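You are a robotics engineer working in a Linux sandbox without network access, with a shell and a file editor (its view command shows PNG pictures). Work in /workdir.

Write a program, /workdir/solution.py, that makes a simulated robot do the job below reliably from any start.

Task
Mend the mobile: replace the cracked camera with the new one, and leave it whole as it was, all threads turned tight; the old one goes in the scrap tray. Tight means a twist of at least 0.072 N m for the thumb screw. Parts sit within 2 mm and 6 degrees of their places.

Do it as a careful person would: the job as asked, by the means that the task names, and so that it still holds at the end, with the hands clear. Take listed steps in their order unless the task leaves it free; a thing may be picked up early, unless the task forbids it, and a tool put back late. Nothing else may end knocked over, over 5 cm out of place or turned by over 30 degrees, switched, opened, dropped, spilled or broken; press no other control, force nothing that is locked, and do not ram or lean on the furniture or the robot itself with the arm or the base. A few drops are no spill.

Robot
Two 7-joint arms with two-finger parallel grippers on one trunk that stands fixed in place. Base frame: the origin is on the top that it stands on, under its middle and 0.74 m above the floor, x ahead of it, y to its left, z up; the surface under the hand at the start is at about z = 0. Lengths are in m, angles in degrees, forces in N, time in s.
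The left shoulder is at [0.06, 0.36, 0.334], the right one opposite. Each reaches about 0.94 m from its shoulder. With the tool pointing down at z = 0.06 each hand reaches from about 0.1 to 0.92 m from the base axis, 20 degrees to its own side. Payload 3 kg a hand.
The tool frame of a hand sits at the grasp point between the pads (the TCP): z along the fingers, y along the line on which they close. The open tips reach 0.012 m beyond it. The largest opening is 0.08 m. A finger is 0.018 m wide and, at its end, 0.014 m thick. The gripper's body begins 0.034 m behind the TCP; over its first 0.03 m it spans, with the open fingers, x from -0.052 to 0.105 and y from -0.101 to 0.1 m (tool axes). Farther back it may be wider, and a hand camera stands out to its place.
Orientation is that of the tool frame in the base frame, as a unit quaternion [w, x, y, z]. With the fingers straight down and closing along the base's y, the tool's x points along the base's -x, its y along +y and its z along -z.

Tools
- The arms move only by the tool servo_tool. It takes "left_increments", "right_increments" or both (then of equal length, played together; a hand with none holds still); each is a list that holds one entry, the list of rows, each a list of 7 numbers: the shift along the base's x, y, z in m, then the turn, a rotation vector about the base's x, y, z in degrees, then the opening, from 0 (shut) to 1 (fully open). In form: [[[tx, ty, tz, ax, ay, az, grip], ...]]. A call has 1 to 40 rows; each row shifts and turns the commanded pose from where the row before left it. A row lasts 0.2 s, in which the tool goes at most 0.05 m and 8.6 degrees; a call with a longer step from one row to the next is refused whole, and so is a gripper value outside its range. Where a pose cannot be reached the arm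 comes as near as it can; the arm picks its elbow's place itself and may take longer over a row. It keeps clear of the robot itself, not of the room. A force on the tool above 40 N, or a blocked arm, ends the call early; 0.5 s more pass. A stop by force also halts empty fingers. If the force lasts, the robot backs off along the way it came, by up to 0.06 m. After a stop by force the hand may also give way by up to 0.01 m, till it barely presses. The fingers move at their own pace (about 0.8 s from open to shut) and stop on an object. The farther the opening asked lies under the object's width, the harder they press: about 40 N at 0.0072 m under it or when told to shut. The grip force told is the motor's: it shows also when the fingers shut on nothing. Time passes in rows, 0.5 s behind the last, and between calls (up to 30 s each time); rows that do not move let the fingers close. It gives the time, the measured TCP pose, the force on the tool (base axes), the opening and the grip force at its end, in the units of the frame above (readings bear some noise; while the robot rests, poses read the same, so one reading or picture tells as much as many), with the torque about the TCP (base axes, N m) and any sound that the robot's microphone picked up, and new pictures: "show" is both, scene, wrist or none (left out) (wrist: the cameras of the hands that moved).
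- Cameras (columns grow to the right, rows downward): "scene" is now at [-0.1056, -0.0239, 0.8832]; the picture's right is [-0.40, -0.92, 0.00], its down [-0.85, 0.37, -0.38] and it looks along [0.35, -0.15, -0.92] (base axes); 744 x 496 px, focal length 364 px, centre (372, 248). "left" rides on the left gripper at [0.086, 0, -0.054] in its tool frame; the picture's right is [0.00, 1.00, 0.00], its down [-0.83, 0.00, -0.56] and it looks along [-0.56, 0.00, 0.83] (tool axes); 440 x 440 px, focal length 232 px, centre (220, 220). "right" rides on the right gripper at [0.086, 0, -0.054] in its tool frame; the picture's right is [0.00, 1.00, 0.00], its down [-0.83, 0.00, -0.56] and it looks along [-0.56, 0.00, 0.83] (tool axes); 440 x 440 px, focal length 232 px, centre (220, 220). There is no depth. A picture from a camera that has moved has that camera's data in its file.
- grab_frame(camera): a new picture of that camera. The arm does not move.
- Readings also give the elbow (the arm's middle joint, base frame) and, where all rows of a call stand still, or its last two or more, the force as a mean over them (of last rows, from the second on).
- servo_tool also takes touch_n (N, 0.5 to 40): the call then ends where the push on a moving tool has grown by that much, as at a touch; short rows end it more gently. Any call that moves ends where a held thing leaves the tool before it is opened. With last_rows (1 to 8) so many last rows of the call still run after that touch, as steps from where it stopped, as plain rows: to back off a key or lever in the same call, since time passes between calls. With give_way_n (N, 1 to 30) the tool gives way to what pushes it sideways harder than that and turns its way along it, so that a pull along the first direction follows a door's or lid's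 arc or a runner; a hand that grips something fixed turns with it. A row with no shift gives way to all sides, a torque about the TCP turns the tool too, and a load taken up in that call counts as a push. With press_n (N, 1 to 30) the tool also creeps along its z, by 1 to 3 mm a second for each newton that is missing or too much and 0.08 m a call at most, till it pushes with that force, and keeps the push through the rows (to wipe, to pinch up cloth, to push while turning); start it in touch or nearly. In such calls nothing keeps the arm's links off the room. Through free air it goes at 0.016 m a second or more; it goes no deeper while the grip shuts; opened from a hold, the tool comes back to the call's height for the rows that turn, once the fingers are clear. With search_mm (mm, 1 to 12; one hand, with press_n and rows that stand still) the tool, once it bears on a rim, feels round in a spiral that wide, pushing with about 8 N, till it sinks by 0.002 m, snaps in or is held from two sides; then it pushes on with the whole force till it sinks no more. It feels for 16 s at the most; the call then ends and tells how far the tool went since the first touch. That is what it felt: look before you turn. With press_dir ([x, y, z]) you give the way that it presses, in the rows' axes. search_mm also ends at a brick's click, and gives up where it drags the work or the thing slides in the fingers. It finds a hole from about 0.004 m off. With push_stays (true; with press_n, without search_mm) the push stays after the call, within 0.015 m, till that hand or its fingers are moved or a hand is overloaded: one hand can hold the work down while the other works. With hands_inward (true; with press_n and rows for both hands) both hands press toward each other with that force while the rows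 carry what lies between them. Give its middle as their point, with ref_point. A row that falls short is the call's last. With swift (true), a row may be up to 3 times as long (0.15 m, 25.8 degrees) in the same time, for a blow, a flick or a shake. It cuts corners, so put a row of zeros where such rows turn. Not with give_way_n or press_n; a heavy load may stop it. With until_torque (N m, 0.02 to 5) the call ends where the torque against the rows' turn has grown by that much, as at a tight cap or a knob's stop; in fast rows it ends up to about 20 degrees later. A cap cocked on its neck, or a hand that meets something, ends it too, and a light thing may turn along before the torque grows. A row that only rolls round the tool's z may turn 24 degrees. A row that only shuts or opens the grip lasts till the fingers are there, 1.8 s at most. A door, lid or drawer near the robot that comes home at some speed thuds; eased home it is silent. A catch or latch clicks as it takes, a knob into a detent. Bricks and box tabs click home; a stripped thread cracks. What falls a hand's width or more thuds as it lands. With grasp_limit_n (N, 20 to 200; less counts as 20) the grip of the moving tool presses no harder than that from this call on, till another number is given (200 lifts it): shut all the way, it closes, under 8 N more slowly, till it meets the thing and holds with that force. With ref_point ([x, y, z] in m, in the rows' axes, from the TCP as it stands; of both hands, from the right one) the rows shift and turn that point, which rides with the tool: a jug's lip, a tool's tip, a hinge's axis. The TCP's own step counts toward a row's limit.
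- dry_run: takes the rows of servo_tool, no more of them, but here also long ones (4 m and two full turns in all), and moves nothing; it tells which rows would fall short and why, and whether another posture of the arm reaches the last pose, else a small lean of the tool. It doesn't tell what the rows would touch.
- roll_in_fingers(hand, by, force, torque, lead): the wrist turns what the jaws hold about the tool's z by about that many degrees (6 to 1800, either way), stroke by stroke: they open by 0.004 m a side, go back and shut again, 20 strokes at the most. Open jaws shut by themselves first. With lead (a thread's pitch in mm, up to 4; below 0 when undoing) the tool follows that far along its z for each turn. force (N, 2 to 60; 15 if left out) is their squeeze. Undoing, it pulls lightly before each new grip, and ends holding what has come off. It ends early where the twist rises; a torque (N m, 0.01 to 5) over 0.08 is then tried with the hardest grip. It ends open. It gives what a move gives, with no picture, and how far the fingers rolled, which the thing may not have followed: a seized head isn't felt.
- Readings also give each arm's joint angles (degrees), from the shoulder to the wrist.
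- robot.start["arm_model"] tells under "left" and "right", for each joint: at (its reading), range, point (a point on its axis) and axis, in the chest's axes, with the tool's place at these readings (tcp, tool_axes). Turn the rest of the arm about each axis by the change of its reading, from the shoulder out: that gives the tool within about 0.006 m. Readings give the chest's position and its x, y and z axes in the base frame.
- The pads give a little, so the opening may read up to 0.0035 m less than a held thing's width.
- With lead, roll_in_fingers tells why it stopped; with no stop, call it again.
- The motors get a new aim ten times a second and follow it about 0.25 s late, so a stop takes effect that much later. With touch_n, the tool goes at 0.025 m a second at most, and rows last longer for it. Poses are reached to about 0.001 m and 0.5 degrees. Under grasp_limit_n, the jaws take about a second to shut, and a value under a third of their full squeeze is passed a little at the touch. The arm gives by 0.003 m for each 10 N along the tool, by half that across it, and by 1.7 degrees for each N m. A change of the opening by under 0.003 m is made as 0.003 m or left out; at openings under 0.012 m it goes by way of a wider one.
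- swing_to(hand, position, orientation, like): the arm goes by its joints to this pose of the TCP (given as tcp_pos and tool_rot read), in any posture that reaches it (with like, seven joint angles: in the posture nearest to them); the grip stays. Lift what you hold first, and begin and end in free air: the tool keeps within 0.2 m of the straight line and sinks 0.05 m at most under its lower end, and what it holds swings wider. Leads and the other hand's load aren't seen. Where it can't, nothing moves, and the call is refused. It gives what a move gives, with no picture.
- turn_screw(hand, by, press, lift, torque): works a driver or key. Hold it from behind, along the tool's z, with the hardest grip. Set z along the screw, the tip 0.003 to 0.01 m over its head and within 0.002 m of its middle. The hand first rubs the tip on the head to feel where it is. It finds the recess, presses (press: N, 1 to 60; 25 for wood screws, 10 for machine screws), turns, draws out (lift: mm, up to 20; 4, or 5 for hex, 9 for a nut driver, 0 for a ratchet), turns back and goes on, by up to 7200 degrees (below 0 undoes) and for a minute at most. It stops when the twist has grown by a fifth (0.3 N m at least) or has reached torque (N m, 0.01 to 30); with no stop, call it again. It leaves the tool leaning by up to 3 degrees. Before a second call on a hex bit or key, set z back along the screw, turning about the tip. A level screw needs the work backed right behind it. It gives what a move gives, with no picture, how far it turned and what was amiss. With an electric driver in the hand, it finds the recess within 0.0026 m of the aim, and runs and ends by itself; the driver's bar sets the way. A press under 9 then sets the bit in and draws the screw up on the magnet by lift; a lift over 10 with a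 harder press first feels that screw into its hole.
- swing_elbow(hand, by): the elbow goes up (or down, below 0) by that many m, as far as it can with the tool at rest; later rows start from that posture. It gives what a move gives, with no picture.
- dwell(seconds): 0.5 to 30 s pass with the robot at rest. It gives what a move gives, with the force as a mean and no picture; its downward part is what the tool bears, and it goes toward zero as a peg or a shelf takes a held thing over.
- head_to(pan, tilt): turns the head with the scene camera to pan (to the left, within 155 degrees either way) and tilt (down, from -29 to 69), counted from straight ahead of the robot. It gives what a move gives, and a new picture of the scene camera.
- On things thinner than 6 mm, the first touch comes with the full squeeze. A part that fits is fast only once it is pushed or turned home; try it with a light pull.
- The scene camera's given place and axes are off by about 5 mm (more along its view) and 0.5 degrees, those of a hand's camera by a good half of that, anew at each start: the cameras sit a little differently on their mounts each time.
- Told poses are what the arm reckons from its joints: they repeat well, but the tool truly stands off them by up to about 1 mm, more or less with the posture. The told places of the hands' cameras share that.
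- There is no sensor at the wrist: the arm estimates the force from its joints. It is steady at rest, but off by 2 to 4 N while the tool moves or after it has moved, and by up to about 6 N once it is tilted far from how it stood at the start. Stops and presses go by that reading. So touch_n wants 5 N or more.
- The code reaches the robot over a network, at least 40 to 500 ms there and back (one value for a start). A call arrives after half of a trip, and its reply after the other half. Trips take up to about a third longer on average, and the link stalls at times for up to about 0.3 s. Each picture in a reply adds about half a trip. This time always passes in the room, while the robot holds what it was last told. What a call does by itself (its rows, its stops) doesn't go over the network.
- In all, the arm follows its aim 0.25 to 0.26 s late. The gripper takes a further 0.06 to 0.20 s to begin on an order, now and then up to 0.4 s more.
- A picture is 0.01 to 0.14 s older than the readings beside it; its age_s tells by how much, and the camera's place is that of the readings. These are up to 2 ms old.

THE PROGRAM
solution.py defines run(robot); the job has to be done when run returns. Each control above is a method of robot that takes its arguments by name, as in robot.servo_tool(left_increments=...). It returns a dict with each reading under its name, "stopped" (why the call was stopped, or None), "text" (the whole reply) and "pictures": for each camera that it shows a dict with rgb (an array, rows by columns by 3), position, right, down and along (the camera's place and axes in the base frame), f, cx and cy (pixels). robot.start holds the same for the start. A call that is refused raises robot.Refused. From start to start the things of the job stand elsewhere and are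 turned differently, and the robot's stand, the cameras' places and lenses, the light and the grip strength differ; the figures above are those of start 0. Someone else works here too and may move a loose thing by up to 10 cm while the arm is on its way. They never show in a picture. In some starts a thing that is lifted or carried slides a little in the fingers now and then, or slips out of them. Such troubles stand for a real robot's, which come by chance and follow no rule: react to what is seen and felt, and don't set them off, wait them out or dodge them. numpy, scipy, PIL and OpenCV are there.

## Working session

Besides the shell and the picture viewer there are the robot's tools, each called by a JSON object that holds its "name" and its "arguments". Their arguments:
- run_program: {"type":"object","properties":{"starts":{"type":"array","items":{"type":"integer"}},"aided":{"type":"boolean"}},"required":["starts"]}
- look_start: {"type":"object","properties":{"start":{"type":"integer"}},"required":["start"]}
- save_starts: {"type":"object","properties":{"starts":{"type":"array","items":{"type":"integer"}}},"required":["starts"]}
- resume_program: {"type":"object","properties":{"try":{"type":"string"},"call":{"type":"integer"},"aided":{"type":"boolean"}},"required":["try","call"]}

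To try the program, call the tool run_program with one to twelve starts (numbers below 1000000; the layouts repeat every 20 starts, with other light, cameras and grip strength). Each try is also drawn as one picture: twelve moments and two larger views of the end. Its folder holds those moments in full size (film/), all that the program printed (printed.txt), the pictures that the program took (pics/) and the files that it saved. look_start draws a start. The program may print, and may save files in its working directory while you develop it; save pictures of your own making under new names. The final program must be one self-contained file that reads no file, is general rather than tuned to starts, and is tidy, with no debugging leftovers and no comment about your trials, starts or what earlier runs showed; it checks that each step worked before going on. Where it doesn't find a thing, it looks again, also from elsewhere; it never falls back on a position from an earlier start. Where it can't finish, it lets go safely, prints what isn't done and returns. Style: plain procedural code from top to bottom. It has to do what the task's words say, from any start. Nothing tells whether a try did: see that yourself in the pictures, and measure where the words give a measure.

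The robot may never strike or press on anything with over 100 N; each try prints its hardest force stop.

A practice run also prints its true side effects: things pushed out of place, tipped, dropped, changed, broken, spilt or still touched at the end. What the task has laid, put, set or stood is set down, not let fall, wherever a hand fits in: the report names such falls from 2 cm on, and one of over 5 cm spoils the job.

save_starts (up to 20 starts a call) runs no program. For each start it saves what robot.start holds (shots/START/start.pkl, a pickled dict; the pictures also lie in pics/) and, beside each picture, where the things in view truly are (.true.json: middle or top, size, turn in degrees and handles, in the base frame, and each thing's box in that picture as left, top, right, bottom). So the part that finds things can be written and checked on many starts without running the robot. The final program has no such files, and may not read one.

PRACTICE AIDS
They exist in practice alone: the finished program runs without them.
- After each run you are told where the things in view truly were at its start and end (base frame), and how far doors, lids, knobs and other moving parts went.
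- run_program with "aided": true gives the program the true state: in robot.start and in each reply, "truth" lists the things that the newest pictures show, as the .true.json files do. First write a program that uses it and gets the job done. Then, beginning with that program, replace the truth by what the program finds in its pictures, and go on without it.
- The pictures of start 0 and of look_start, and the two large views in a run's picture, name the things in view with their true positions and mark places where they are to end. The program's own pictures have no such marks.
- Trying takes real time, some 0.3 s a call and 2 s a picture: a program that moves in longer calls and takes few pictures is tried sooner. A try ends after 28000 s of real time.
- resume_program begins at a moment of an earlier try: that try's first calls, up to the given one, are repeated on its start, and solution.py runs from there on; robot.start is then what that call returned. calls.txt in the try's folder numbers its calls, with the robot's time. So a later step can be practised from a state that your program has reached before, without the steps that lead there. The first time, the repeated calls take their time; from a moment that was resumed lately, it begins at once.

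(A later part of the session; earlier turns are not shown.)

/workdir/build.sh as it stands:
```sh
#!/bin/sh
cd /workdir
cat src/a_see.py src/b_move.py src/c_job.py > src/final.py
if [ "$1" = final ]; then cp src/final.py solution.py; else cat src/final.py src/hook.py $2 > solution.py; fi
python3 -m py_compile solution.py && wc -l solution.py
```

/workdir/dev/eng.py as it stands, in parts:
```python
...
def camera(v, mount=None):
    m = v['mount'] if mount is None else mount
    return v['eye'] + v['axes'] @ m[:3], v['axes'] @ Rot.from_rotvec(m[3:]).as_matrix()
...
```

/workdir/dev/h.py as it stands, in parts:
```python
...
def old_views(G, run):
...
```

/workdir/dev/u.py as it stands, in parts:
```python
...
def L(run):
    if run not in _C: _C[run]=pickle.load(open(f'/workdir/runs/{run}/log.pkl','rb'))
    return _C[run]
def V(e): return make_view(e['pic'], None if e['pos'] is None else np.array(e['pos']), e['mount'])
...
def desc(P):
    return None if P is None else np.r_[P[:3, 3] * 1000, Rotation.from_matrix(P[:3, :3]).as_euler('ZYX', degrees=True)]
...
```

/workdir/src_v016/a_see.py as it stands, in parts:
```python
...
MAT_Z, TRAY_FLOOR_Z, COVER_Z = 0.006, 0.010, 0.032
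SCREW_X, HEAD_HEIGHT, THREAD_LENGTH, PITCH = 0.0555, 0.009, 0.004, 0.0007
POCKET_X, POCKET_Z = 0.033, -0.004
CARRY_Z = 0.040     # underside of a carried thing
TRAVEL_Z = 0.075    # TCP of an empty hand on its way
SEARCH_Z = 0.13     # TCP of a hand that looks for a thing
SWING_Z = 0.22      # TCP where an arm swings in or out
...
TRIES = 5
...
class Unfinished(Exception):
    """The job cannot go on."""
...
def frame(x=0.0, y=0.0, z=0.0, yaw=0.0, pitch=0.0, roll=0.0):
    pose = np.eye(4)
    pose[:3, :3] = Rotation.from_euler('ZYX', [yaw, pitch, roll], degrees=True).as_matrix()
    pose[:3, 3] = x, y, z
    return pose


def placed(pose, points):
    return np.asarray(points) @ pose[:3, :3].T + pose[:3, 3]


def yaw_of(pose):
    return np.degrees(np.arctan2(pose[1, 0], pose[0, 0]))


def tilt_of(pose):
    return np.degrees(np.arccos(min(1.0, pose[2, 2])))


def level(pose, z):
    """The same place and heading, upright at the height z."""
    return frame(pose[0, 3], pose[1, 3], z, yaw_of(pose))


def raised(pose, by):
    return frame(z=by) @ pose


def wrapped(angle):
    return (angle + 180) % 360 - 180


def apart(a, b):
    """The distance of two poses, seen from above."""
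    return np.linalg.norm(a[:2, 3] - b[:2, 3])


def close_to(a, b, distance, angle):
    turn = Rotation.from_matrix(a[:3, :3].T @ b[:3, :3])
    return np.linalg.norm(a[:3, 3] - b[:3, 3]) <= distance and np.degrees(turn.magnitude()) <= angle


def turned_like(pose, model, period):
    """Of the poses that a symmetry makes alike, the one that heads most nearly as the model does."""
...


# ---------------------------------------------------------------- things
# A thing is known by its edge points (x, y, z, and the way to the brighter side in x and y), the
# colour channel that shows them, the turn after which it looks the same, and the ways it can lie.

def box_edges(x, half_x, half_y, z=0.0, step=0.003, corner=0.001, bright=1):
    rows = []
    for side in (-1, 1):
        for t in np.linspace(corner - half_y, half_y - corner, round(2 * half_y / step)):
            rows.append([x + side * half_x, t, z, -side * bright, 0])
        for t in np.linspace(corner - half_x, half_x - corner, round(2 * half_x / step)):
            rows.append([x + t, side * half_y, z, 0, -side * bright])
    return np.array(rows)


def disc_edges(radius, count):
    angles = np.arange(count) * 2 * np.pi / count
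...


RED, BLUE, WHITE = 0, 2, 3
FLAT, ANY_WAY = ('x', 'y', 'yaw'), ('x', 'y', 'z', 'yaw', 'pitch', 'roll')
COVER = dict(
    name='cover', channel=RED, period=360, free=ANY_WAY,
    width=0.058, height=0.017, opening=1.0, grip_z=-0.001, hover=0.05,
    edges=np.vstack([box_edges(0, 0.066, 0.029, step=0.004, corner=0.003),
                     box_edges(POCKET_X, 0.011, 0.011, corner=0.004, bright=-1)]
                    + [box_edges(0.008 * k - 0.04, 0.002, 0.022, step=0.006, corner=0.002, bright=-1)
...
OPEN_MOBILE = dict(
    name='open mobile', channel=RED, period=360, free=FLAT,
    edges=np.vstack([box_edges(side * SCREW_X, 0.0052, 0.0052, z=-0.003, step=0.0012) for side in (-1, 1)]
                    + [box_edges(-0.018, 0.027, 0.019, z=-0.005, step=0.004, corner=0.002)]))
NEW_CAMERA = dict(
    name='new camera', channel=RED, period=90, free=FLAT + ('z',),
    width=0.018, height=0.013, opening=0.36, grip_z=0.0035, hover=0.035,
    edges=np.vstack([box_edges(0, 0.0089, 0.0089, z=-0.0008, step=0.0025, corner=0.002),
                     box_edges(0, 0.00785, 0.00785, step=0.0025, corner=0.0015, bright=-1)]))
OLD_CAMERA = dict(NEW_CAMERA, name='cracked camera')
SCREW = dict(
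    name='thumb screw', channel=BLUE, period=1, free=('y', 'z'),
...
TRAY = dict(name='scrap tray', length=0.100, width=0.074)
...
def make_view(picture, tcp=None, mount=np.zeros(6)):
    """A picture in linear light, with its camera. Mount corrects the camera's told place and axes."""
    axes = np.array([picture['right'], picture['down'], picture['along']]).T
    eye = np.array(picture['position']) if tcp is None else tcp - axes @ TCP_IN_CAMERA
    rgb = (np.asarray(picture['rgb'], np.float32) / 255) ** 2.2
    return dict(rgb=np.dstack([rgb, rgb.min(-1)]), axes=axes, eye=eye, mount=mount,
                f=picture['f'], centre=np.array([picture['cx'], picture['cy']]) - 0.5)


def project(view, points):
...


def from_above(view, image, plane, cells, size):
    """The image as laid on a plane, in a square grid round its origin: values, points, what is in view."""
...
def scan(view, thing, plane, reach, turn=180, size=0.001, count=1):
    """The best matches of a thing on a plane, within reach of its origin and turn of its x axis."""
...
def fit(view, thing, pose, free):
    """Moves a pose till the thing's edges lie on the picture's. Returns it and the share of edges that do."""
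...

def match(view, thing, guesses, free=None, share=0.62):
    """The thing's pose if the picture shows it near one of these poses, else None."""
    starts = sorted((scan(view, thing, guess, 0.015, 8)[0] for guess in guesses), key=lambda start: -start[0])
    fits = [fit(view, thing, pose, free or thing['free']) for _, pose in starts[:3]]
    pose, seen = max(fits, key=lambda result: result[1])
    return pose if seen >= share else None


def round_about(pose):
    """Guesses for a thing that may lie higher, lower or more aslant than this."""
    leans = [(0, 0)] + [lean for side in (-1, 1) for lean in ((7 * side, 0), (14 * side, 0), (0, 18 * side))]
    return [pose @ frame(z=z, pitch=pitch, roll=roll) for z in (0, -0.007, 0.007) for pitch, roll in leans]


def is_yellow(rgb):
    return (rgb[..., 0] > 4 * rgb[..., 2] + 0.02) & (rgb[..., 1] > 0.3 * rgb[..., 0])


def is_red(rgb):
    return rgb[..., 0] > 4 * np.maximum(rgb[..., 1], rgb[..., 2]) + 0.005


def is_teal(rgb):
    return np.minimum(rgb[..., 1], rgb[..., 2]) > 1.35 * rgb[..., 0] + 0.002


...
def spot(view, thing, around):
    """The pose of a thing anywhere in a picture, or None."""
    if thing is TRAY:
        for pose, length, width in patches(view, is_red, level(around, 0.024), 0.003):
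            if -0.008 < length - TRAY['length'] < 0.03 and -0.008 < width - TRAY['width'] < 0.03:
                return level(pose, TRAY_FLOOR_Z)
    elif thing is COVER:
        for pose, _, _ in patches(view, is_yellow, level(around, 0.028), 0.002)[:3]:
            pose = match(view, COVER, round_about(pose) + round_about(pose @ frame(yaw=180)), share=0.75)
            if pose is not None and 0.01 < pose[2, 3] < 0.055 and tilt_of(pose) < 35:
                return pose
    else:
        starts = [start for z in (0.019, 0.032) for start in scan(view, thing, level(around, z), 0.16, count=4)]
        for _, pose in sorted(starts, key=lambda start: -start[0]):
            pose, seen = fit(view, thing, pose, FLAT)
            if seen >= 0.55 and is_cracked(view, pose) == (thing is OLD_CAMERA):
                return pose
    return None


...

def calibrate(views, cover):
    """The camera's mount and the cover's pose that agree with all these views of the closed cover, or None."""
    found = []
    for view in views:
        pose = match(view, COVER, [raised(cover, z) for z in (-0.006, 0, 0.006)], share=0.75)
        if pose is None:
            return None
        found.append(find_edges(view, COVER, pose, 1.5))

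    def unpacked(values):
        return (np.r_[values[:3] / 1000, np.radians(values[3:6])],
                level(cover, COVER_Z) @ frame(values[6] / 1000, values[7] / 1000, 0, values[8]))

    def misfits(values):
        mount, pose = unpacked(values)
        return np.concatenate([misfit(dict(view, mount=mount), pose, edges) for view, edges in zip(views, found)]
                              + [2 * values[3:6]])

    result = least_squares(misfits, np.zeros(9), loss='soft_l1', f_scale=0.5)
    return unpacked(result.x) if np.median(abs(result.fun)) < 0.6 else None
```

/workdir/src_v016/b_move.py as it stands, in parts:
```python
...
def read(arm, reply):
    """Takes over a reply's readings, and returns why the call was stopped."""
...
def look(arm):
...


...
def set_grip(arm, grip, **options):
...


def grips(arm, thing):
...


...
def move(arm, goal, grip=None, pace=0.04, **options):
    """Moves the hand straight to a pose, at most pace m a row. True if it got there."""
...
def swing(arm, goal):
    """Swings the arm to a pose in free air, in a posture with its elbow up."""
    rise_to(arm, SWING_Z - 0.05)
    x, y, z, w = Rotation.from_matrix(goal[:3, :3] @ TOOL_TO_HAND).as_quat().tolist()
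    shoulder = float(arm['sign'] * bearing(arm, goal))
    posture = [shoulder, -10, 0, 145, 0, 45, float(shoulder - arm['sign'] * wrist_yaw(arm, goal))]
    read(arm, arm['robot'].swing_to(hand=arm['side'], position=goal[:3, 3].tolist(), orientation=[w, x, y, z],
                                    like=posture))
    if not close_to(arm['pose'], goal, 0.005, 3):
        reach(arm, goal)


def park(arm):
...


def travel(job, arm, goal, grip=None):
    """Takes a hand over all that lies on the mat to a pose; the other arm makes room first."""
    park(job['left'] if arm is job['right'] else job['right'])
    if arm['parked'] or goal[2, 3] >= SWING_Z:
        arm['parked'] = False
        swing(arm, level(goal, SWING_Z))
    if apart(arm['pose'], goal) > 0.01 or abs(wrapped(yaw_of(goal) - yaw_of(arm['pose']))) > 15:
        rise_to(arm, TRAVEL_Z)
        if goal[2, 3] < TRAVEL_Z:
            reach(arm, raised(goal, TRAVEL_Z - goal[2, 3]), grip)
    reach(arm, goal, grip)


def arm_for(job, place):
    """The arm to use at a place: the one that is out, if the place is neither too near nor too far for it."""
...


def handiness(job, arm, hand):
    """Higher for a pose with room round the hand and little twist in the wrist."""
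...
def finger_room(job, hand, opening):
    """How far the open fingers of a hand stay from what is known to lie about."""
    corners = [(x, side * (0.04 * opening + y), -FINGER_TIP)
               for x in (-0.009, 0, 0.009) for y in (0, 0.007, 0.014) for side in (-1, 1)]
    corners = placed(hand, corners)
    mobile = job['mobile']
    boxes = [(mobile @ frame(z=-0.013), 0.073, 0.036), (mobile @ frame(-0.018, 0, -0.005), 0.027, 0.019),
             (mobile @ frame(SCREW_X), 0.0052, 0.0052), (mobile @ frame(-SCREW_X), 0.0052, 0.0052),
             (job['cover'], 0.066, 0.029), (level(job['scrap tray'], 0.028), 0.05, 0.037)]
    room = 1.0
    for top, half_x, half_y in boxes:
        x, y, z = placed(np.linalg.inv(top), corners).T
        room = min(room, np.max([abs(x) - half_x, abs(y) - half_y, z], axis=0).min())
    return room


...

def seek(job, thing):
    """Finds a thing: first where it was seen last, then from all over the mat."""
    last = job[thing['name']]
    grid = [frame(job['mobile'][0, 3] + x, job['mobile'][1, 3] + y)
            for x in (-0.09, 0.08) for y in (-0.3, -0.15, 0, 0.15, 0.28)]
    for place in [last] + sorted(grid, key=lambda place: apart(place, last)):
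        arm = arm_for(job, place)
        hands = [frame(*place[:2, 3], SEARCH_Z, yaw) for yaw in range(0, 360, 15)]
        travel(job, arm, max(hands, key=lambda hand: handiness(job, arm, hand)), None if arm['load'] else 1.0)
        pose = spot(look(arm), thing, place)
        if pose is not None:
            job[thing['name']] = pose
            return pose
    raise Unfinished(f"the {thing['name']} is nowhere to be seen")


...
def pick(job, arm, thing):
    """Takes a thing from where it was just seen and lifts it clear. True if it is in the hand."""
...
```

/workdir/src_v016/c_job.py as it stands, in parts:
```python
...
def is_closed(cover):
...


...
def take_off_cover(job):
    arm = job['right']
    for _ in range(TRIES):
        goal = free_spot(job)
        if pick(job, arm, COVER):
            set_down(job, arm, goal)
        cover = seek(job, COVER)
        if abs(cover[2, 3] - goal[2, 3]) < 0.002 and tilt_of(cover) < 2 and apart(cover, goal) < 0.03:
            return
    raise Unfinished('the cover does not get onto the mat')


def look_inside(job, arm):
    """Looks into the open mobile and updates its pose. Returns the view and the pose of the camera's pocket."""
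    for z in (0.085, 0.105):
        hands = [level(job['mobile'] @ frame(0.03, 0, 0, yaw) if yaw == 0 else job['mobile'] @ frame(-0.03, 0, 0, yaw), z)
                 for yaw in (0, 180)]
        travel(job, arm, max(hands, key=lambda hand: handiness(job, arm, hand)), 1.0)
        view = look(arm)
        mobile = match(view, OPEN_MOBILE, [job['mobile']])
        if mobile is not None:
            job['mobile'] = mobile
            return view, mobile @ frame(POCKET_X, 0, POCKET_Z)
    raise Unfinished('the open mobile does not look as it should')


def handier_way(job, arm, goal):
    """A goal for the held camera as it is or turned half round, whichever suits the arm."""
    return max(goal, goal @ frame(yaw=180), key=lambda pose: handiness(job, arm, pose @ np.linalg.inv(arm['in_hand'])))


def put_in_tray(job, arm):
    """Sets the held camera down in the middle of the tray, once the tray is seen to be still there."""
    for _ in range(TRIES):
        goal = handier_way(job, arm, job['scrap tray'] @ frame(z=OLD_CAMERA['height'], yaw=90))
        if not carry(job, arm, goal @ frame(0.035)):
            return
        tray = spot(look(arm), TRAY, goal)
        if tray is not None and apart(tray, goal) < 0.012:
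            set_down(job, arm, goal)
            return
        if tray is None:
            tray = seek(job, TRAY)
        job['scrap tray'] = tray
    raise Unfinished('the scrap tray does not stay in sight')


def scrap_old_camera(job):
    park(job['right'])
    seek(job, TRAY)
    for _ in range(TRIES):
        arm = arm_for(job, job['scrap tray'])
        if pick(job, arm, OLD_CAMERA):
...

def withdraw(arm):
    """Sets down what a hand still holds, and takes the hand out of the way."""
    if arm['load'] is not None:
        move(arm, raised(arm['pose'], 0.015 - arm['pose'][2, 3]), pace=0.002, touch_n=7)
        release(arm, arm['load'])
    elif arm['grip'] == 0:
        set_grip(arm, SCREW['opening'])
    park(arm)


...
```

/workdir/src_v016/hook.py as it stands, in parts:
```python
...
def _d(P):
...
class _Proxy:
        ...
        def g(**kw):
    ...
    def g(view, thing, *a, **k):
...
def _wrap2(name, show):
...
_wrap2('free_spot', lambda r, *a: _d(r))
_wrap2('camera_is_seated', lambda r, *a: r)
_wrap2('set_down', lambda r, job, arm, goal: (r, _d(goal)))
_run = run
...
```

```bash
cd /workdir && python3 - <<'E'
import re
def sub(s, old, new):
    assert s.count(old) == 1, (s.count(old), old)
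    return s.replace(old, new)
def between(s, a, b, new):
    i = s.index(a); j = s.index(b, i + 1) if b else len(s)
    return s[:i] + new + s[j:]

s = open('src/a_see.py').read()
s = sub(s, "POCKET_X, POCKET_Z = 0.033, -0.004\n", "POCKET_X, POCKET_Z, BATTERY_X, BATTERY_Z = 0.033, -0.004, -0.018, -0.005\n")
s = sub(s, "RED, BLUE, WHITE = 0, 2, 3", "RED, GREEN, BLUE, WHITE = range(4)")
s = between(s, "# A thing is known by", "def box_edges", """# A thing is known by its edge points (x, y, z, and the way to the brighter side in x and y), the
# colour channel that shows them, the turn after which it looks the same, and the ways it can lie.
# A camera is also known by the face that it turns up.

""")
s = sub(s, "[box_edges(-0.018, 0.027, 0.019, z=-0.005, step=0.004, corner=0.002)]))", "[box_edges(BATTERY_X, 0.027, 0.019, z=BATTERY_Z, step=0.004, corner=0.002)]))")
s = sub(s, "name='new camera', channel=RED, period=90, free=FLAT + ('z',),", "name='new camera', face='lens', channel=WHITE, period=90, free=ANY_WAY,")
s = sub(s, "OLD_CAMERA = dict(NEW_CAMERA, name='cracked camera')\n", """OLD_CAMERA = dict(NEW_CAMERA, name='cracked camera', face='cracks')
ON_ITS_SIDE = dict(face='metal', period=180, height=0.018, edges=box_edges(0, 0.0065, 0.009, step=0.0015))
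UPSIDE_DOWN = dict(face='metal', edges=box_edges(0, 0.009, 0.009, step=0.0015))
""")
s = sub(s, '''"""A picture in linear light, with its camera. Mount corrects the camera's told place and axes."""''',
 '''"""A picture in linear light with its share of white, and its camera. Mount corrects the camera's told pose."""''')
s = between(s, "def match(", "def round_about", '''def match(view, thing, guesses, share=0.62):
    """The thing's pose if the picture shows it near one of these poses, else None."""
    starts = sorted((scan(view, thing, guess, 0.015, 8)[0] for guess in guesses), key=lambda start: -start[0])
    fits = [fit(view, thing, pose, thing['free']) for _, pose in starts[:4]]
    for pose, seen in sorted(fits, key=lambda result: -result[1]):
        if seen >= share and ('face' not in thing or face_at(view, pose) == thing['face']):
            return pose
    return None


''')
s = sub(s, "return (rgb[..., 0] > 4 * rgb[..., 2] + 0.02) & (rgb[..., 1] > 0.3 * rgb[..., 0])", "return (rgb[..., RED] > 4 * rgb[..., BLUE] + 0.02) & (rgb[..., GREEN] > 0.3 * rgb[..., RED])")
s = sub(s, "return rgb[..., 0] > 4 * np.maximum(rgb[..., 1], rgb[..., 2]) + 0.005", "return rgb[..., RED] > 4 * np.maximum(rgb[..., GREEN], rgb[..., BLUE]) + 0.005")
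s = sub(s, "return np.minimum(rgb[..., 1], rgb[..., 2]) > 1.35 * rgb[..., 0] + 0.002", "return np.minimum(rgb[..., GREEN], rgb[..., BLUE]) > 1.35 * rgb[..., RED] + 0.002")
s = between(s, "        starts = [start for z in (0.019, 0.032)", "def calibrate", '''        planes = [level(around, MAT_Z + thing['height'] + z) for z in (0, 0.012)]
        starts = [start for plane in planes for start in scan(view, thing, plane, 0.16, count=8)]
        for _, pose in sorted(starts, key=lambda start: -start[0]):
            pose, seen = fit(view, thing, fit(view, thing, pose, FLAT + ('z',))[0], ANY_WAY)
            if (seen >= (0.8 if thing['face'] == 'metal' else 0.55) and face_at(view, pose) == thing['face']
                    and -0.004 < pose[2, 3] - thing['height'] < 0.036):
                return pose
    return None


def face_at(view, pose):
    """What a camera's face shows: a blue lens, white cracks that meet on it, or bare metal. None for anything else."""
    rgb, points, _ = from_above(view, view['rgb'], pose, 10, 0.0005)
    radius = np.linalg.norm(points - pose[:3, 3], axis=-1)
    middle, glass = rgb[radius < 0.003].mean(0), rgb[radius > 0.0048].mean(0)
    if middle[BLUE] > 1.5 * middle[GREEN] and middle[BLUE] > 1.1 * glass[BLUE]:
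        return 'lens'
    if middle[WHITE] > 1.6 * glass[WHITE] + 0.01 and middle[BLUE] > 0.7 * middle[GREEN]:
        return 'cracks'
    darkest, brightest = np.percentile(rgb[..., WHITE], [10, 90])
    return 'metal' if darkest > max(0.1, 0.6 * brightest) else None


''')
open('src/a_see.py', 'w').write(s)
E
./build.sh; cat > dev/t6.py <<'E'
# face features in hover views and the 20-layout search views
exec(open('dev/u.py').read())
import os
def feats(v,pose):
    rgb,points,_=from_above(v,v['rgb'],pose,10,0.0005)
    r=np.linalg.norm(points-pose[:3,3],axis=-1)
    c=rgb[r<0.003].mean(0); g=rgb[r>0.0048].mean(0)
    return c[2]/c[1], c[2]/g[2], (c[3]-0.01)/g[3]
R={'new camera':[], 'cracked camera':[]}
def test(v,truth,tag):
    for name,th in (('new camera',NEW_CAMERA),('cracked camera',OLD_CAMERA)):
        t=[t for t in truth or [] if t['name']==name]
        if not t or t[0]['tilt']>3 or t[0]['foot_top_z'][1]>0.03: continue
        t=t[0]; P=frame(*t['centre'][:2],t['foot_top_z'][1],t['yaw']); u=project(v,P[:3,3]); d=np.linalg.norm(P[:3,3]-v['eye'])
        if d>0.25 or not (25<u[0]<415 and 25<u[1]<285): continue
        p,s=fit(v,th,scan(v,th,P,0.008,8)[0][1],FLAT); p,s=fit(v,th,p,ANY_WAY)
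        R[name].append((*feats(v,p),s,d,face_at(v,p),tag))
for run in sorted(os.listdir('runs')):
    if run.startswith(('016','018','019')):
        for i,e in enumerate(L(run)):
            if 'H' in e and not any(k in e['tag'] for k in('gauge','screw','free')) and not (name:=0): test(V(e),e['truth'],f'{run}:{i}')
sys.path.insert(0,'dev'); import h
for run in sorted(os.listdir('runs')):
    if run.startswith('014') :
        try: Vs,_=h.old_views(globals(),run)
        except Exception as x: print(run,x); continue
        for i,v in enumerate(Vs):
            if v['side']!='scene': test(v,v['truth'],f'{run}:{i}')
for name,face in (('new camera','lens'),('cracked camera','cracks')):
    a=np.array([r[:5] for r in R[name] if r[5]==face]); print(name,len(R[name]),len(a),'min',a.min(0),'p5',np.percentile(a,5,0),'max',a.max(0))
    for r in R[name]:
        if r[5]!=face: print('   ',np.round(r[:5],2),r[5:])
E
time python3 dev/t6.py | head -60
```

```text
976 solution.py
new camera 122 117 min [ 1.52  1.98 -0.99  0.54  0.1 ] p5 [ 1.95  2.08 -0.72  0.75  0.11] max [6.57 8.93 1.21 1.   0.25]
    [0.78 0.96 0.9  0.29 0.1 ] (None, '016_start29:41')
    [ 0.78  0.01 -0.24  0.56  0.12] (None, '016_start29:42')
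    [1.47 1.56 0.97 0.88 0.13] ('metal', '016_start38:29')
    [0.89 0.94 0.89 0.29 0.1 ] (None, '016_start38:70')
    [ 0.9   0.06 -0.33  0.42  0.12] (None, '016_start38:71')
cracked camera 26 26 min [0.97 2.53 2.07 0.6  0.09] p5 [1.01 2.72 2.18 0.66 0.09] max [1.33 3.59 3.09 1.   0.22]
real	0m14.268s
user	0m13.215s
sys	0m1.202s
```

```bash
cd /workdir && python3 - <<'E'
s=open('src/a_see.py').read()
old=s[s.index("    middle, glass = rgb[radius"):s.index("    darkest, brightest")]
s=s.replace(old,"""    glass = rgb[radius > 0.0048].mean(0)
    lens = rgb[radius < 0.003].mean(0) - glass
    if lens[BLUE] > max(2.2 * lens[GREEN], 0.2 * glass[BLUE] + 0.01):
        return 'lens'
    if lens[WHITE] > max(0.5 * lens[GREEN], 0.6 * glass[WHITE] + 0.01):
        return 'cracks'
""")
open('src/a_see.py','w').write(s)
s=open('dev/t6.py').read()
s=s.replace("return c[2]/c[1], c[2]/g[2], (c[3]-0.01)/g[3]","d=c-g; return d[2]/max(d[1],1e-3), (d[2]-0.01)/g[2], (d[3]-0.01)/g[3]")
open('dev/t6.py','w').write(s)
E
./build.sh; python3 dev/t6.py | head -60
cat > dev/t7.py <<'E'
# spot on all search views: misses and false finds
exec(open('dev/u.py').read())
import os,collections,time
from multiprocessing import Pool
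sys.path.insert(0,'dev'); import h
def views(run):
    if run.startswith('014'):
        return [(i,v,v['truth'],v['hand']) for i,v in enumerate(h.old_views(globals(),run)[0]) if v['side']!='scene' and v['hand'][2,3]>0.1]
    return [(i,V(e),e['truth'],e['H']) for i,e in enumerate(L(run)) if 'H' in e and e['tag'].endswith('seek')]
def work(run):
    out=[]
    for i,v,truth,H in views(run):
        for name,th in (('new camera',NEW_CAMERA),('cracked camera',OLD_CAMERA),('side',dict(NEW_CAMERA,**ON_ITS_SIDE)),('back',dict(NEW_CAMERA,**UPSIDE_DOWN))):
            p=spot(v,th,H)
            if name in('side','back'): t=[t for t in truth if 'camera' in t['name'] and (80<t['tilt']<100 if name=='side' else t['tilt']>170)]
            else: t=[t for t in truth if t['name']==name and t['tilt']<40]
            c=np.array(t[0]['centre']) if t else None
            vis=False
            if t:
                u=project(v,c); vis=25<u[0]<415 and 25<u[1]<285 and abs(c[:2]-H[:2,3]).max()<0.15
            if p is None: r='miss' if vis else 'none'
            else: r='hit' if t and np.linalg.norm(p[:2,3]-c[:2])<0.012 else 'FALSE'
            out.append((name,r,f'{run}:{i}',desc(p),c))
    return out
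runs=[r for r in sorted(os.listdir('runs')) if r.startswith(tuple(sys.argv[1:]))]
with Pool(4) as P: res=sum(P.map(work,runs),[])
print(collections.Counter((r[0],r[1]) for r in res))
for r in res:
    if r[1] in('miss','FALSE'): print(*r)
E
nproc; time python3 dev/t7.py 014 016
```

```text
977 solution.py
new camera 122 118 min [ 4.18  0.52 -1.99  0.54  0.1 ] p5 [ 6.62  0.96 -1.72  0.75  0.11] max [58.48  7.14  0.21  1.    0.25]
    [-7.47 -0.1  -0.1   0.29  0.1 ] (None, '016_start29:41')
    [-39.32  -1.24  -1.24   0.56   0.12] (None, '016_start29:42')
    [-12.53  -0.11  -0.11   0.29   0.1 ] (None, '016_start38:70')
    [-26.43  -1.29  -1.33   0.42   0.12] (None, '016_start38:71')
cracked camera 26 26 min [1.02 1.47 1.07 0.6  0.09] p5 [1.04 1.62 1.18 0.66 0.09] max [1.43 2.4  2.09 1.   0.22]
2
Counter({('back', 'none'): 72, ('cracked camera', 'none'): 58, ('side', 'none'): 56, ('new camera', 'none'): 40, ('new camera', 'hit'): 36, ('side', 'FALSE'): 18, ('cracked camera', 'hit'): 17, ('back', 'FALSE'): 4, ('side', 'hit'): 2, ('cracked camera', 'FALSE'): 1})
side FALSE 014_start20:1 [300.49  46.9   21.56   9.8  -13.68 -14.79] None
side FALSE 014_start20:7 [297.13 -81.12  29.58  -7.34  -8.77  15.59] None
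side FALSE 014_start23:13 [ 178.55 -209.24   18.67  -50.53   21.73  -20.02] None
side FALSE 014_start28:13 [ 439.06 -242.38   14.67 -122.03   18.74    4.28] None
side FALSE 016_start21:28 [272.58 139.35  41.72 -90.27  -1.23  -7.61] None
back FALSE 016_start21:28 [276.03 139.33  30.58 -88.94   3.16   4.21] None
side FALSE 016_start21:39 [301.91 203.16  26.58 162.09  -3.84   6.03] None
side FALSE 016_start21:46 [301.89 207.23  23.81 158.44  -4.91   5.84] None
side FALSE 016_start21:55 [301.89 204.77  25.45 153.46  -6.11   6.57] None
side FALSE 016_start21:63 [301.18 211.75  21.14 157.3   -5.85   5.2 ] None
side FALSE 016_start25:38 [294.93 130.16  40.85 169.75  -1.16   9.24] None
side FALSE 016_start25:45 [293.32 147.18  30.17 165.64  -5.85   7.66] None
back FALSE 016_start25:55 [295.74 -42.22  24.24  87.43  19.44   3.87] None
side FALSE 016_start29:18 [ 116.65 -243.25   53.92  -59.32   21.13   13.54] None
back FALSE 016_start29:25 [  79.12 -276.07   23.03  178.93   -1.87  -33.04] None
side FALSE 016_start29:26 [270.56 -91.37  32.44 179.38   8.91  71.27] None
side FALSE 016_start29:30 [276.32  -0.12  45.4  178.67  -1.82   4.52] None
side FALSE 016_start38:33 [296.16 131.84  40.79 168.58  -1.72   9.76] None
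side FALSE 016_start38:41 [294.38 157.58  23.4  151.55  -7.44   7.72] None
side FALSE 016_start38:50 [293.55 169.58  15.42  35.23  -6.56  -3.06] None
cracked camera FALSE 016_start38:58 [294.88 -14.03  31.74  86.5   12.69  -5.79] [ 0.37 -0.19  0.02]
side FALSE 016_start38:58 [296.28 128.43  42.88 170.02  -0.41   9.6 ] None
back FALSE 016_start38:58 [282.95  78.73  14.75  91.19   4.73   1.36] None
real	2m11.775s
user	4m8.144s
sys	0m0.802s
```

```bash
cd /workdir && cat > dev/ed.py <<'E'
def sub(s, old, new):
    assert s.count(old) == 1, (s.count(old), old)
    return s.replace(old, new)
def between(s, a, b, new):
    i = s.index(a); j = s.index(b, i + 1) if b else len(s)
    return s[:i] + new + s[j:]
E
python3 - <<'E'
exec(open('dev/ed.py').read())
s = open('src/a_see.py').read()
s = between(s, "# A thing is known by", "def box_edges", """# A thing is known by its edge points (x, y, z, and the way to the brighter side in x and y), the
# colour channel that shows them, the share of them that has to be seen, the turn after which it
# looks the same, and the ways it can lie. A camera is also known by the face that it turns up.

""")
s = sub(s, "name='cover', channel=RED, period=360,", "name='cover', channel=RED, share=0.62, period=360,")
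s = sub(s, "name='open mobile', channel=RED, period=360,", "name='open mobile', channel=RED, share=0.65, period=360,")
s = sub(s, "face='lens', channel=WHITE, period=90,", "face='lens', channel=WHITE, share=0.5, period=90,")
s = sub(s, "face='cracks')", "face='cracks', share=0.62)")
s = between(s, "ON_ITS_SIDE =", "SCREW = dict", """ON_ITS_SIDE = dict(face='metal', share=0.85, period=180, height=0.018, edges=box_edges(0, 0.0065, 0.009, step=0.0015))
UPSIDE_DOWN = dict(face='metal', share=0.85, edges=box_edges(0, 0.009, 0.009, step=0.0015))
""")
s = between(s, "def match(", "def round_about", '''def match(view, thing, guesses, share=None):
    """The thing's pose if the picture shows it near one of these poses, else None."""
    starts = sorted((scan(view, thing, guess, 0.015, 8)[0] for guess in guesses), key=lambda start: -start[0])
    fits = [fit(view, thing, pose, thing['free']) for _, pose in starts[:4]]
    for pose, seen in sorted(fits, key=lambda result: -result[1]):
        if seen >= (share or thing['share']) and shows_face(view, thing, pose):
            return pose
    return None


''')
s = between(s, "        planes = [level(around, MAT_Z", "def calibrate", '''        planes = [level(around, MAT_Z + thing['height'] + z) for z in (0, 0.012)]
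        reach = 0.08 if thing['face'] == 'metal' else 0.16
        starts = [start for plane in planes for start in scan(view, thing, plane, reach, count=8)]
        for _, pose in sorted(starts, key=lambda start: -start[0]):
            pose, seen = fit(view, thing, fit(view, thing, pose, FLAT + ('z',))[0], ANY_WAY)
            if seen >= thing['share'] and shows_face(view, thing, pose) and 0 < pose[2, 3] < 0.052:
                return pose
    return None


def shows_face(view, thing, pose):
    """Whether a camera's face there is the right one: a blue lens, white cracks that meet on it, or bare metal."""
    def colours(points):
        x, y = project(view, placed(pose, points)).T
        return np.array([map_coordinates(image, [y, x], order=1) for image in view['rgb'].transpose(2, 0, 1)])

    if 'face' not in thing:
        return True
    if thing['face'] == 'metal':
        inside = colours(np.vstack([part * thing['edges'][:, :3] for part in (0.2, 0.5, 0.8)]))[WHITE]
        outside = colours(1.3 * thing['edges'][:, :3])[WHITE]
        return inside.min() > max(0.1, 0.45 * inside.max(), 1.3 * np.percentile(outside, 75))
    ring = disc_edges(0.001, 24)[:, :3]
    glass = colours(np.vstack([5.2 * ring, 6 * ring])).mean(1)
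    lens = colours(np.vstack([ring, 1.8 * ring, 2.6 * ring])).mean(1) - glass
    if thing['face'] == 'lens':
        return lens[BLUE] > max(2.2 * lens[GREEN], 0.2 * glass[BLUE] + 0.01)
    return lens[WHITE] > max(0.5 * lens[GREEN], 0.6 * glass[WHITE] + 0.01)


''')
open('src/a_see.py', 'w').write(s)

s = open('src/b_move.py').read()
s = sub(s, """        arm['parked'] = False
        swing(arm, level(goal, SWING_Z))
""", """        swing(arm, level(goal, SWING_Z))
""")
s = sub(s, """                                    like=posture))
    if not close_to""", """                                    like=posture))
    arm['parked'] = False
    if not close_to""")
s = sub(s, "(mobile @ frame(-0.018, 0, -0.005), 0.027, 0.019)", "(mobile @ frame(BATTERY_X, 0, BATTERY_Z), 0.027, 0.019)")
s = between(s, "def seek(", None, '''def look_over(job, place, turn=0):
    """A view of a place from above, or None if the hand does not get there."""
    arm = arm_for(job, place)
    hands = [frame(*place[:2, 3], SEARCH_Z, yaw) for yaw in range(0, 360, 15)]
    try:
        travel(job, arm, max(hands, key=lambda hand: handiness(job, arm, hand)) @ frame(yaw=turn),
               None if arm['load'] else 1.0)
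    except (Unfinished, job['robot'].Refused):
        return None
    return look(arm)


def seek(job, thing):
    """Finds a thing: first where it was seen last, then from all over the mat. Returns it as it lies."""
    last = job[thing['name']]
    grid = [frame(job['mobile'][0, 3] + x, job['mobile'][1, 3] + y)
            for x in (-0.08, 0.08) for y in (-0.28, -0.14, 0, 0.14, 0.28)]
    tumbled = [dict(thing, **way) for way in (ON_ITS_SIDE, UPSIDE_DOWN) if 'face' in thing]
    views = []
    for place, turn in [(last, 0), (last, 80)] + [(place, 0) for place in sorted(grid, key=lambda p: apart(p, last))]:
        view = look_over(job, place, turn)
        pose = view and spot(view, thing, place)
        if pose is not None:
            job[thing['name']] = pose
            return thing
        views += [(view, place)] if view else []
    for view, place in views:
        for shape in tumbled:
            pose = spot(view, shape, place)
            if pose is not None and not (thing is NEW_CAMERA and apart(pose, job['cracked camera']) < 0.015):
                job[thing['name']] = pose
                return shape
    raise Unfinished(f"the {thing['name']} is nowhere to be seen")


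def find_near(view, thing, pose, share=None):
    """The pose of a thing that should be about there, or None."""
    found = match(view, thing, round_about(pose), share)
    return None if found is None else turned_like(found, pose, thing['period'])


def resting(view, thing, pose):
    """A measured pose made exact, where it is that of a camera that lies flat on a known surface."""
    tops = np.array([0, MAT_Z, COVER_Z + POCKET_Z - NEW_CAMERA['height']]) + thing['height']
    top = tops[abs(tops - pose[2, 3]).argmin()]
    if thing is COVER or tilt_of(pose) > 8 or abs(top - pose[2, 3]) > 0.003:
        return pose
    return fit(view, thing, level(pose, top), FLAT)[0]


def hand_poses(job, thing):
    """The poses in which a hand can take a thing. A camera is taken from straight above, however it leans."""
    pose = job[thing['name']]
    if thing is not COVER:
        pose = level(pose @ frame(z=-thing['height'] / 2), pose[2, 3])
    return [pose @ frame(z=thing['grip_z'], yaw=yaw) for yaw in range(0, 360, min(thing['period'], 180))]


def inspect(job, arm, thing):
    """Lines the open hand up just over a thing and measures its pose from there. False if it is gone."""
    def merit(hand):
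        room = 0 if thing is COVER else min(finger_room(job, hand, thing['opening']), 0.004)
        return handiness(job, arm, hand) + 10 * room

    for _ in range(3):
        aim = job[thing['name']]
        travel(job, arm, max(hand_poses(job, thing), key=merit) @ frame(z=thing['hover']), thing['opening'])
        view = look(arm)
        pose = find_near(view, thing, aim)
        if pose is None:
            return False
        job[thing['name']] = resting(view, thing, pose)
        if close_to(job[thing['name']], aim, 0.004, 8):
            break
    return True


def take(job, arm, thing):
    """Takes the thing under the hand and lifts it clear. True if it is in the hand."""
    hand = min(hand_poses(job, thing), key=lambda hand: abs(wrapped(yaw_of(hand) - yaw_of(arm['pose']))))
    reach(arm, hand @ frame(z=0.02))
    if move(arm, hand, pace=0.004, touch_n=9):
        set_grip(arm, 0, grasp_limit_n=30)
    if arm['grip'] > 0 or not grips(arm, thing):
        release(arm, thing)
        return False
    pose = job['cover'] if thing is COVER else hand @ frame(z=-thing['grip_z'])
    x, _, z = (np.linalg.inv(arm['pose']) @ pose)[:3, 3]
    arm['load'], arm['in_hand'] = thing, frame(x, 0, z, 180 * round((yaw_of(pose) - yaw_of(hand)) / 180))
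    lowest = placed(pose, thing['edges'][:, :3])[:, 2].min() - thing['height']
    move(arm, raised(arm['pose'], max(CARRY_Z - lowest, 0.008)), pace=0.005)
    return check_load(job, arm)


def check_load(job, arm):
    """False if the held thing has left the fingers. The cover can swivel in them, so its seat is measured anew."""
    thing = arm['load']
    read(arm, arm['robot'].dwell(seconds=0.5))
    expected = job[thing['name']] = arm['pose'] @ arm['in_hand']
    if not grips(arm, thing):
        arm['load'] = None
        return False
    pose = find_near(look(arm), thing, expected, share=0.55) if thing is COVER else None
    if pose is not None:
        arm['in_hand'] = np.linalg.inv(arm['pose']) @ pose
    return True


def carry(job, arm, goal):
    """Carries the held thing, upright and low, till it hangs over a goal. False if it was lost."""
    over = level(goal, max(CARRY_Z + arm['load']['height'], goal[2, 3] + 0.012))
    for _ in range(4):
        move(arm, over @ np.linalg.inv(arm['in_hand']), pace=0.02)
        if not check_load(job, arm):
            return False
        if close_to(arm['pose'] @ arm['in_hand'], over, 0.002, 2):
            return True
    raise Unfinished(f"the {arm['load']['name']} cannot be brought to its place")


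def set_down(job, arm, goal):
    """Carries the held thing to a goal, lowers it till it touches and lets go. False if it was lost on the way."""
    thing = arm['load']
    if not carry(job, arm, goal):
        return False
    hand = goal @ np.linalg.inv(arm['in_hand'])
    move(arm, raised(hand, arm['pose'][2, 3] - hand[2, 3] - 0.002))
    move(arm, raised(hand, -0.008), pace=0.0015, touch_n=7)
    job[thing['name']], held = arm['pose'] @ arm['in_hand'], grips(arm, thing)
    release(arm, thing)
    return held


def release(arm, thing):
    set_grip(arm, thing['opening'])
    arm['load'] = None
    move(arm, arm['pose'] @ frame(z=thing['hover']), pace=0.015)
''')
open('src/b_move.py', 'w').write(s)

s = open('src/c_job.py').read()
s = sub(s, """        if pick(job, arm, COVER):
            set_down(job, arm, goal)
        cover = seek(job, COVER)
""", """        if inspect(job, arm, COVER) and take(job, arm, COVER):
            set_down(job, arm, goal)
        seek(job, COVER)
        cover = job['cover']
""")
s = between(s, "def look_inside(", "def withdraw", '''def look_inside(job, arm):
    """Looks into the open mobile and updates its pose."""
    for z, shift in ((0.09, 0.03), (0.11, 0.02), (0.11, 0.05)):
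        hands = [level(job['mobile'] @ frame(yaw=yaw) @ frame(shift), z) for yaw in (0, 180)]
        travel(job, arm, max(hands, key=lambda hand: handiness(job, arm, hand)), 1.0)
        mobile = match(look(arm), OPEN_MOBILE, [job['mobile']])
        if mobile is not None:
            job['mobile'] = mobile
            return
    raise Unfinished('the open mobile does not look as it should')


def handier_way(job, arm, goal):
    """A goal for the held camera as it is or turned half round, whichever suits the arm."""
    return max(goal, goal @ frame(yaw=180), key=lambda pose: handiness(job, arm, pose))


def put_in_tray(job, arm):
    """Sets the held camera down in the middle of the tray, once the tray is seen to be still there."""
    for _ in range(TRIES):
        goal = handier_way(job, arm, job['scrap tray'] @ frame(z=arm['load']['height'], yaw=90))
        if not carry(job, arm, goal @ frame(0.035)):
            return
        tray = spot(look(arm), TRAY, goal)
        if tray is not None and apart(tray, goal) < 0.016:
            set_down(job, arm, goal)
            return
        seek(job, TRAY)
    raise Unfinished('the scrap tray does not stay in sight')


def scrap_old_camera(job):
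    park(job['right'])
    for _ in range(TRIES + 1):
        camera = seek(job, OLD_CAMERA)
        seek(job, TRAY)
        x, y, _ = placed(np.linalg.inv(job['scrap tray']), job['cracked camera'][:3, 3])
        if abs(x) < 0.042 and abs(y) < 0.03:
            return
        arm = arm_for(job, job['cracked camera'])
        if inspect(job, arm, camera) and take(job, arm, camera):
            put_in_tray(job, arm)
    raise Unfinished('the cracked camera does not get into the tray')


def roll_upright(job, arm):
    """Rolls the tumbled camera in the hand over its edges till its lens is up, and takes it again.

    This is done on the battery, where a leaning hand stays above all else. False if it was lost.
    """
    camera = arm['load']
    stage = turned_like(job['mobile'] @ frame(BATTERY_X, 0, BATTERY_Z, 90), frame(yaw=179), 180)
    heights = [camera['height']] + [ON_ITS_SIDE['height']] * (camera['period'] == 90)
    near_face = arm['pose'] @ arm['in_hand'] @ frame(-0.0065, 0, -0.009, pitch=-90)
    way = 1 if len(heights) == 2 or shows_face(look(arm), NEW_CAMERA, near_face) else -1
    if not set_down(job, arm, stage @ frame(z=camera['height'])):
        return False
    before, after = (-20, 45)[::way]
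    for height in heights:
        hand = stage @ frame(z=height / 2, pitch=before) @ frame(z=0.015)
        reach(arm, hand @ frame(z=0.025))
        move(arm, hand, pace=0.004, touch_n=9)
        set_grip(arm, 0, grasp_limit_n=30)
        hand = stage @ frame(-0.004 * way, pitch=after) @ frame(z=0.015)
        reach(arm, raised(arm['pose'], 0.008))
        reach(arm, raised(hand, 0.018))
        move(arm, raised(hand, 0.007), pace=0.0015, touch_n=7)
        release(arm, camera)
    job['new camera'] = stage @ frame(z=NEW_CAMERA['height'])
    reach(arm, job['new camera'] @ frame(z=NEW_CAMERA['hover']))
    return take(job, arm, NEW_CAMERA)


def spot_beside(job, arm):
    """A bare place on the mat beside the mobile, for the held camera."""
    goals = [level(job['mobile'] @ frame(x, y, 0, yaw), MAT_Z + NEW_CAMERA['height'])
             for y in (-0.075, 0.075) for x in (0, 0.03) for yaw in (0, 180)]
    return max(goals, key=lambda goal: min(finger_room(job, goal, NEW_CAMERA['opening']), 0.01)
               + 0.1 * handiness(job, arm, goal))


def seat_new_camera(job):
    """Puts the new camera in its pocket. One that is not flat on the mat is first set down there."""
    for _ in range(2 * TRIES):
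        camera = seek(job, NEW_CAMERA)
        arm = arm_for(job, job['new camera'])
        look_inside(job, arm)
        if not inspect(job, arm, camera):
            continue
        pose, pocket = job['new camera'], job['mobile'] @ frame(POCKET_X, 0, POCKET_Z)
        if camera is NEW_CAMERA and close_to(turned_like(pose, pocket, 90), pocket, 0.0015, 5):
            return
        if take(job, arm, camera) and (camera is NEW_CAMERA or roll_upright(job, arm)):
            ready = camera is NEW_CAMERA and tilt_of(pose) < 0.1 and pose[2, 3] < 0.02
            set_down(job, arm, handier_way(job, arm, pocket) if ready else spot_beside(job, arm))
    raise Unfinished('the new camera does not go into its pocket')


def put_on_cover(job):
    arm = job['right']
    for _ in range(TRIES):
        look_inside(job, arm)
        seek(job, COVER)
        if not inspect(job, arm, COVER):
            continue
        if take(job, arm, COVER) and set_down(job, arm, job['mobile']):
            cover = find_near(look(arm), COVER, job['mobile'])
            if cover is not None and is_closed(cover) and close_to(cover, job['mobile'], 0.003, 3):
                job['mobile'] = job['cover'] = level(cover, COVER_Z)
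                return
        seek(job, COVER)
        take_off_cover(job)
        seat_new_camera(job)
    raise Unfinished('the cover does not sit down on the mobile')


''')
open('src/c_job.py', 'w').write(s)

s = open('src/hook.py').read()
s = sub(s, "_wrap2('camera_is_seated', lambda r, *a: r)\n", "_wrap2('inspect', lambda r, job, arm, thing: (r, thing.get('face'), thing['height'], _d(job[thing['name']])))\n")
open('src/hook.py', 'w').write(s)
E
./build.sh; cat > dev/t8.py <<'E'
# always-multistart find_near on cover views against the logged single-start result
exec(open('dev/u.py').read())
import os,time,re
for run in sorted(os.listdir('runs')):
    if not run.startswith('016'): continue
    for line in open(f'runs/{run}/trace.txt'):
        m=re.match(r'\s*[\d.]+ v(\d+) find_near (\S+) cover \[(.*?)\] ([\d.]+)',line)
        if m:
            old=np.array(m[3].replace('|','').split(),float); P=frame(*old[:3]/1000,*old[3:])
            t=time.time(); p=find_near(V(L(run)[int(m[1])]),COVER,level(P,P[2,3])@frame(0.0007,-0.0005),0.45)
            print(run[-2:],m[1],m[2][:12],np.round(desc(np.linalg.inv(P)@p),1),'%.1fs'%(time.time()-t),end=' ; ') if abs(desc(np.linalg.inv(P)@p)).max()>0.25 else None
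print('last time',time.time()-t)
E
python3 dev/t8.py; time python3 dev/t7.py 014 016
```

```text
1042 solution.py
last time 0.5669701099395752
Counter({('back', 'none'): 76, ('side', 'none'): 74, ('cracked camera', 'none'): 58, ('new camera', 'none'): 40, ('new camera', 'hit'): 36, ('cracked camera', 'hit'): 17, ('cracked camera', 'FALSE'): 1, ('side', 'hit'): 1, ('side', 'miss'): 1})
cracked camera FALSE 016_start21:28 [ 255.23 -134.48    7.24 -115.54    2.08   -6.88] [ 0.25 -0.11  0.02]
side miss 016_start25:58 None [ 0.29 -0.04  0.01]
real	2m9.320s
user	4m2.320s
sys	0m0.818s
```

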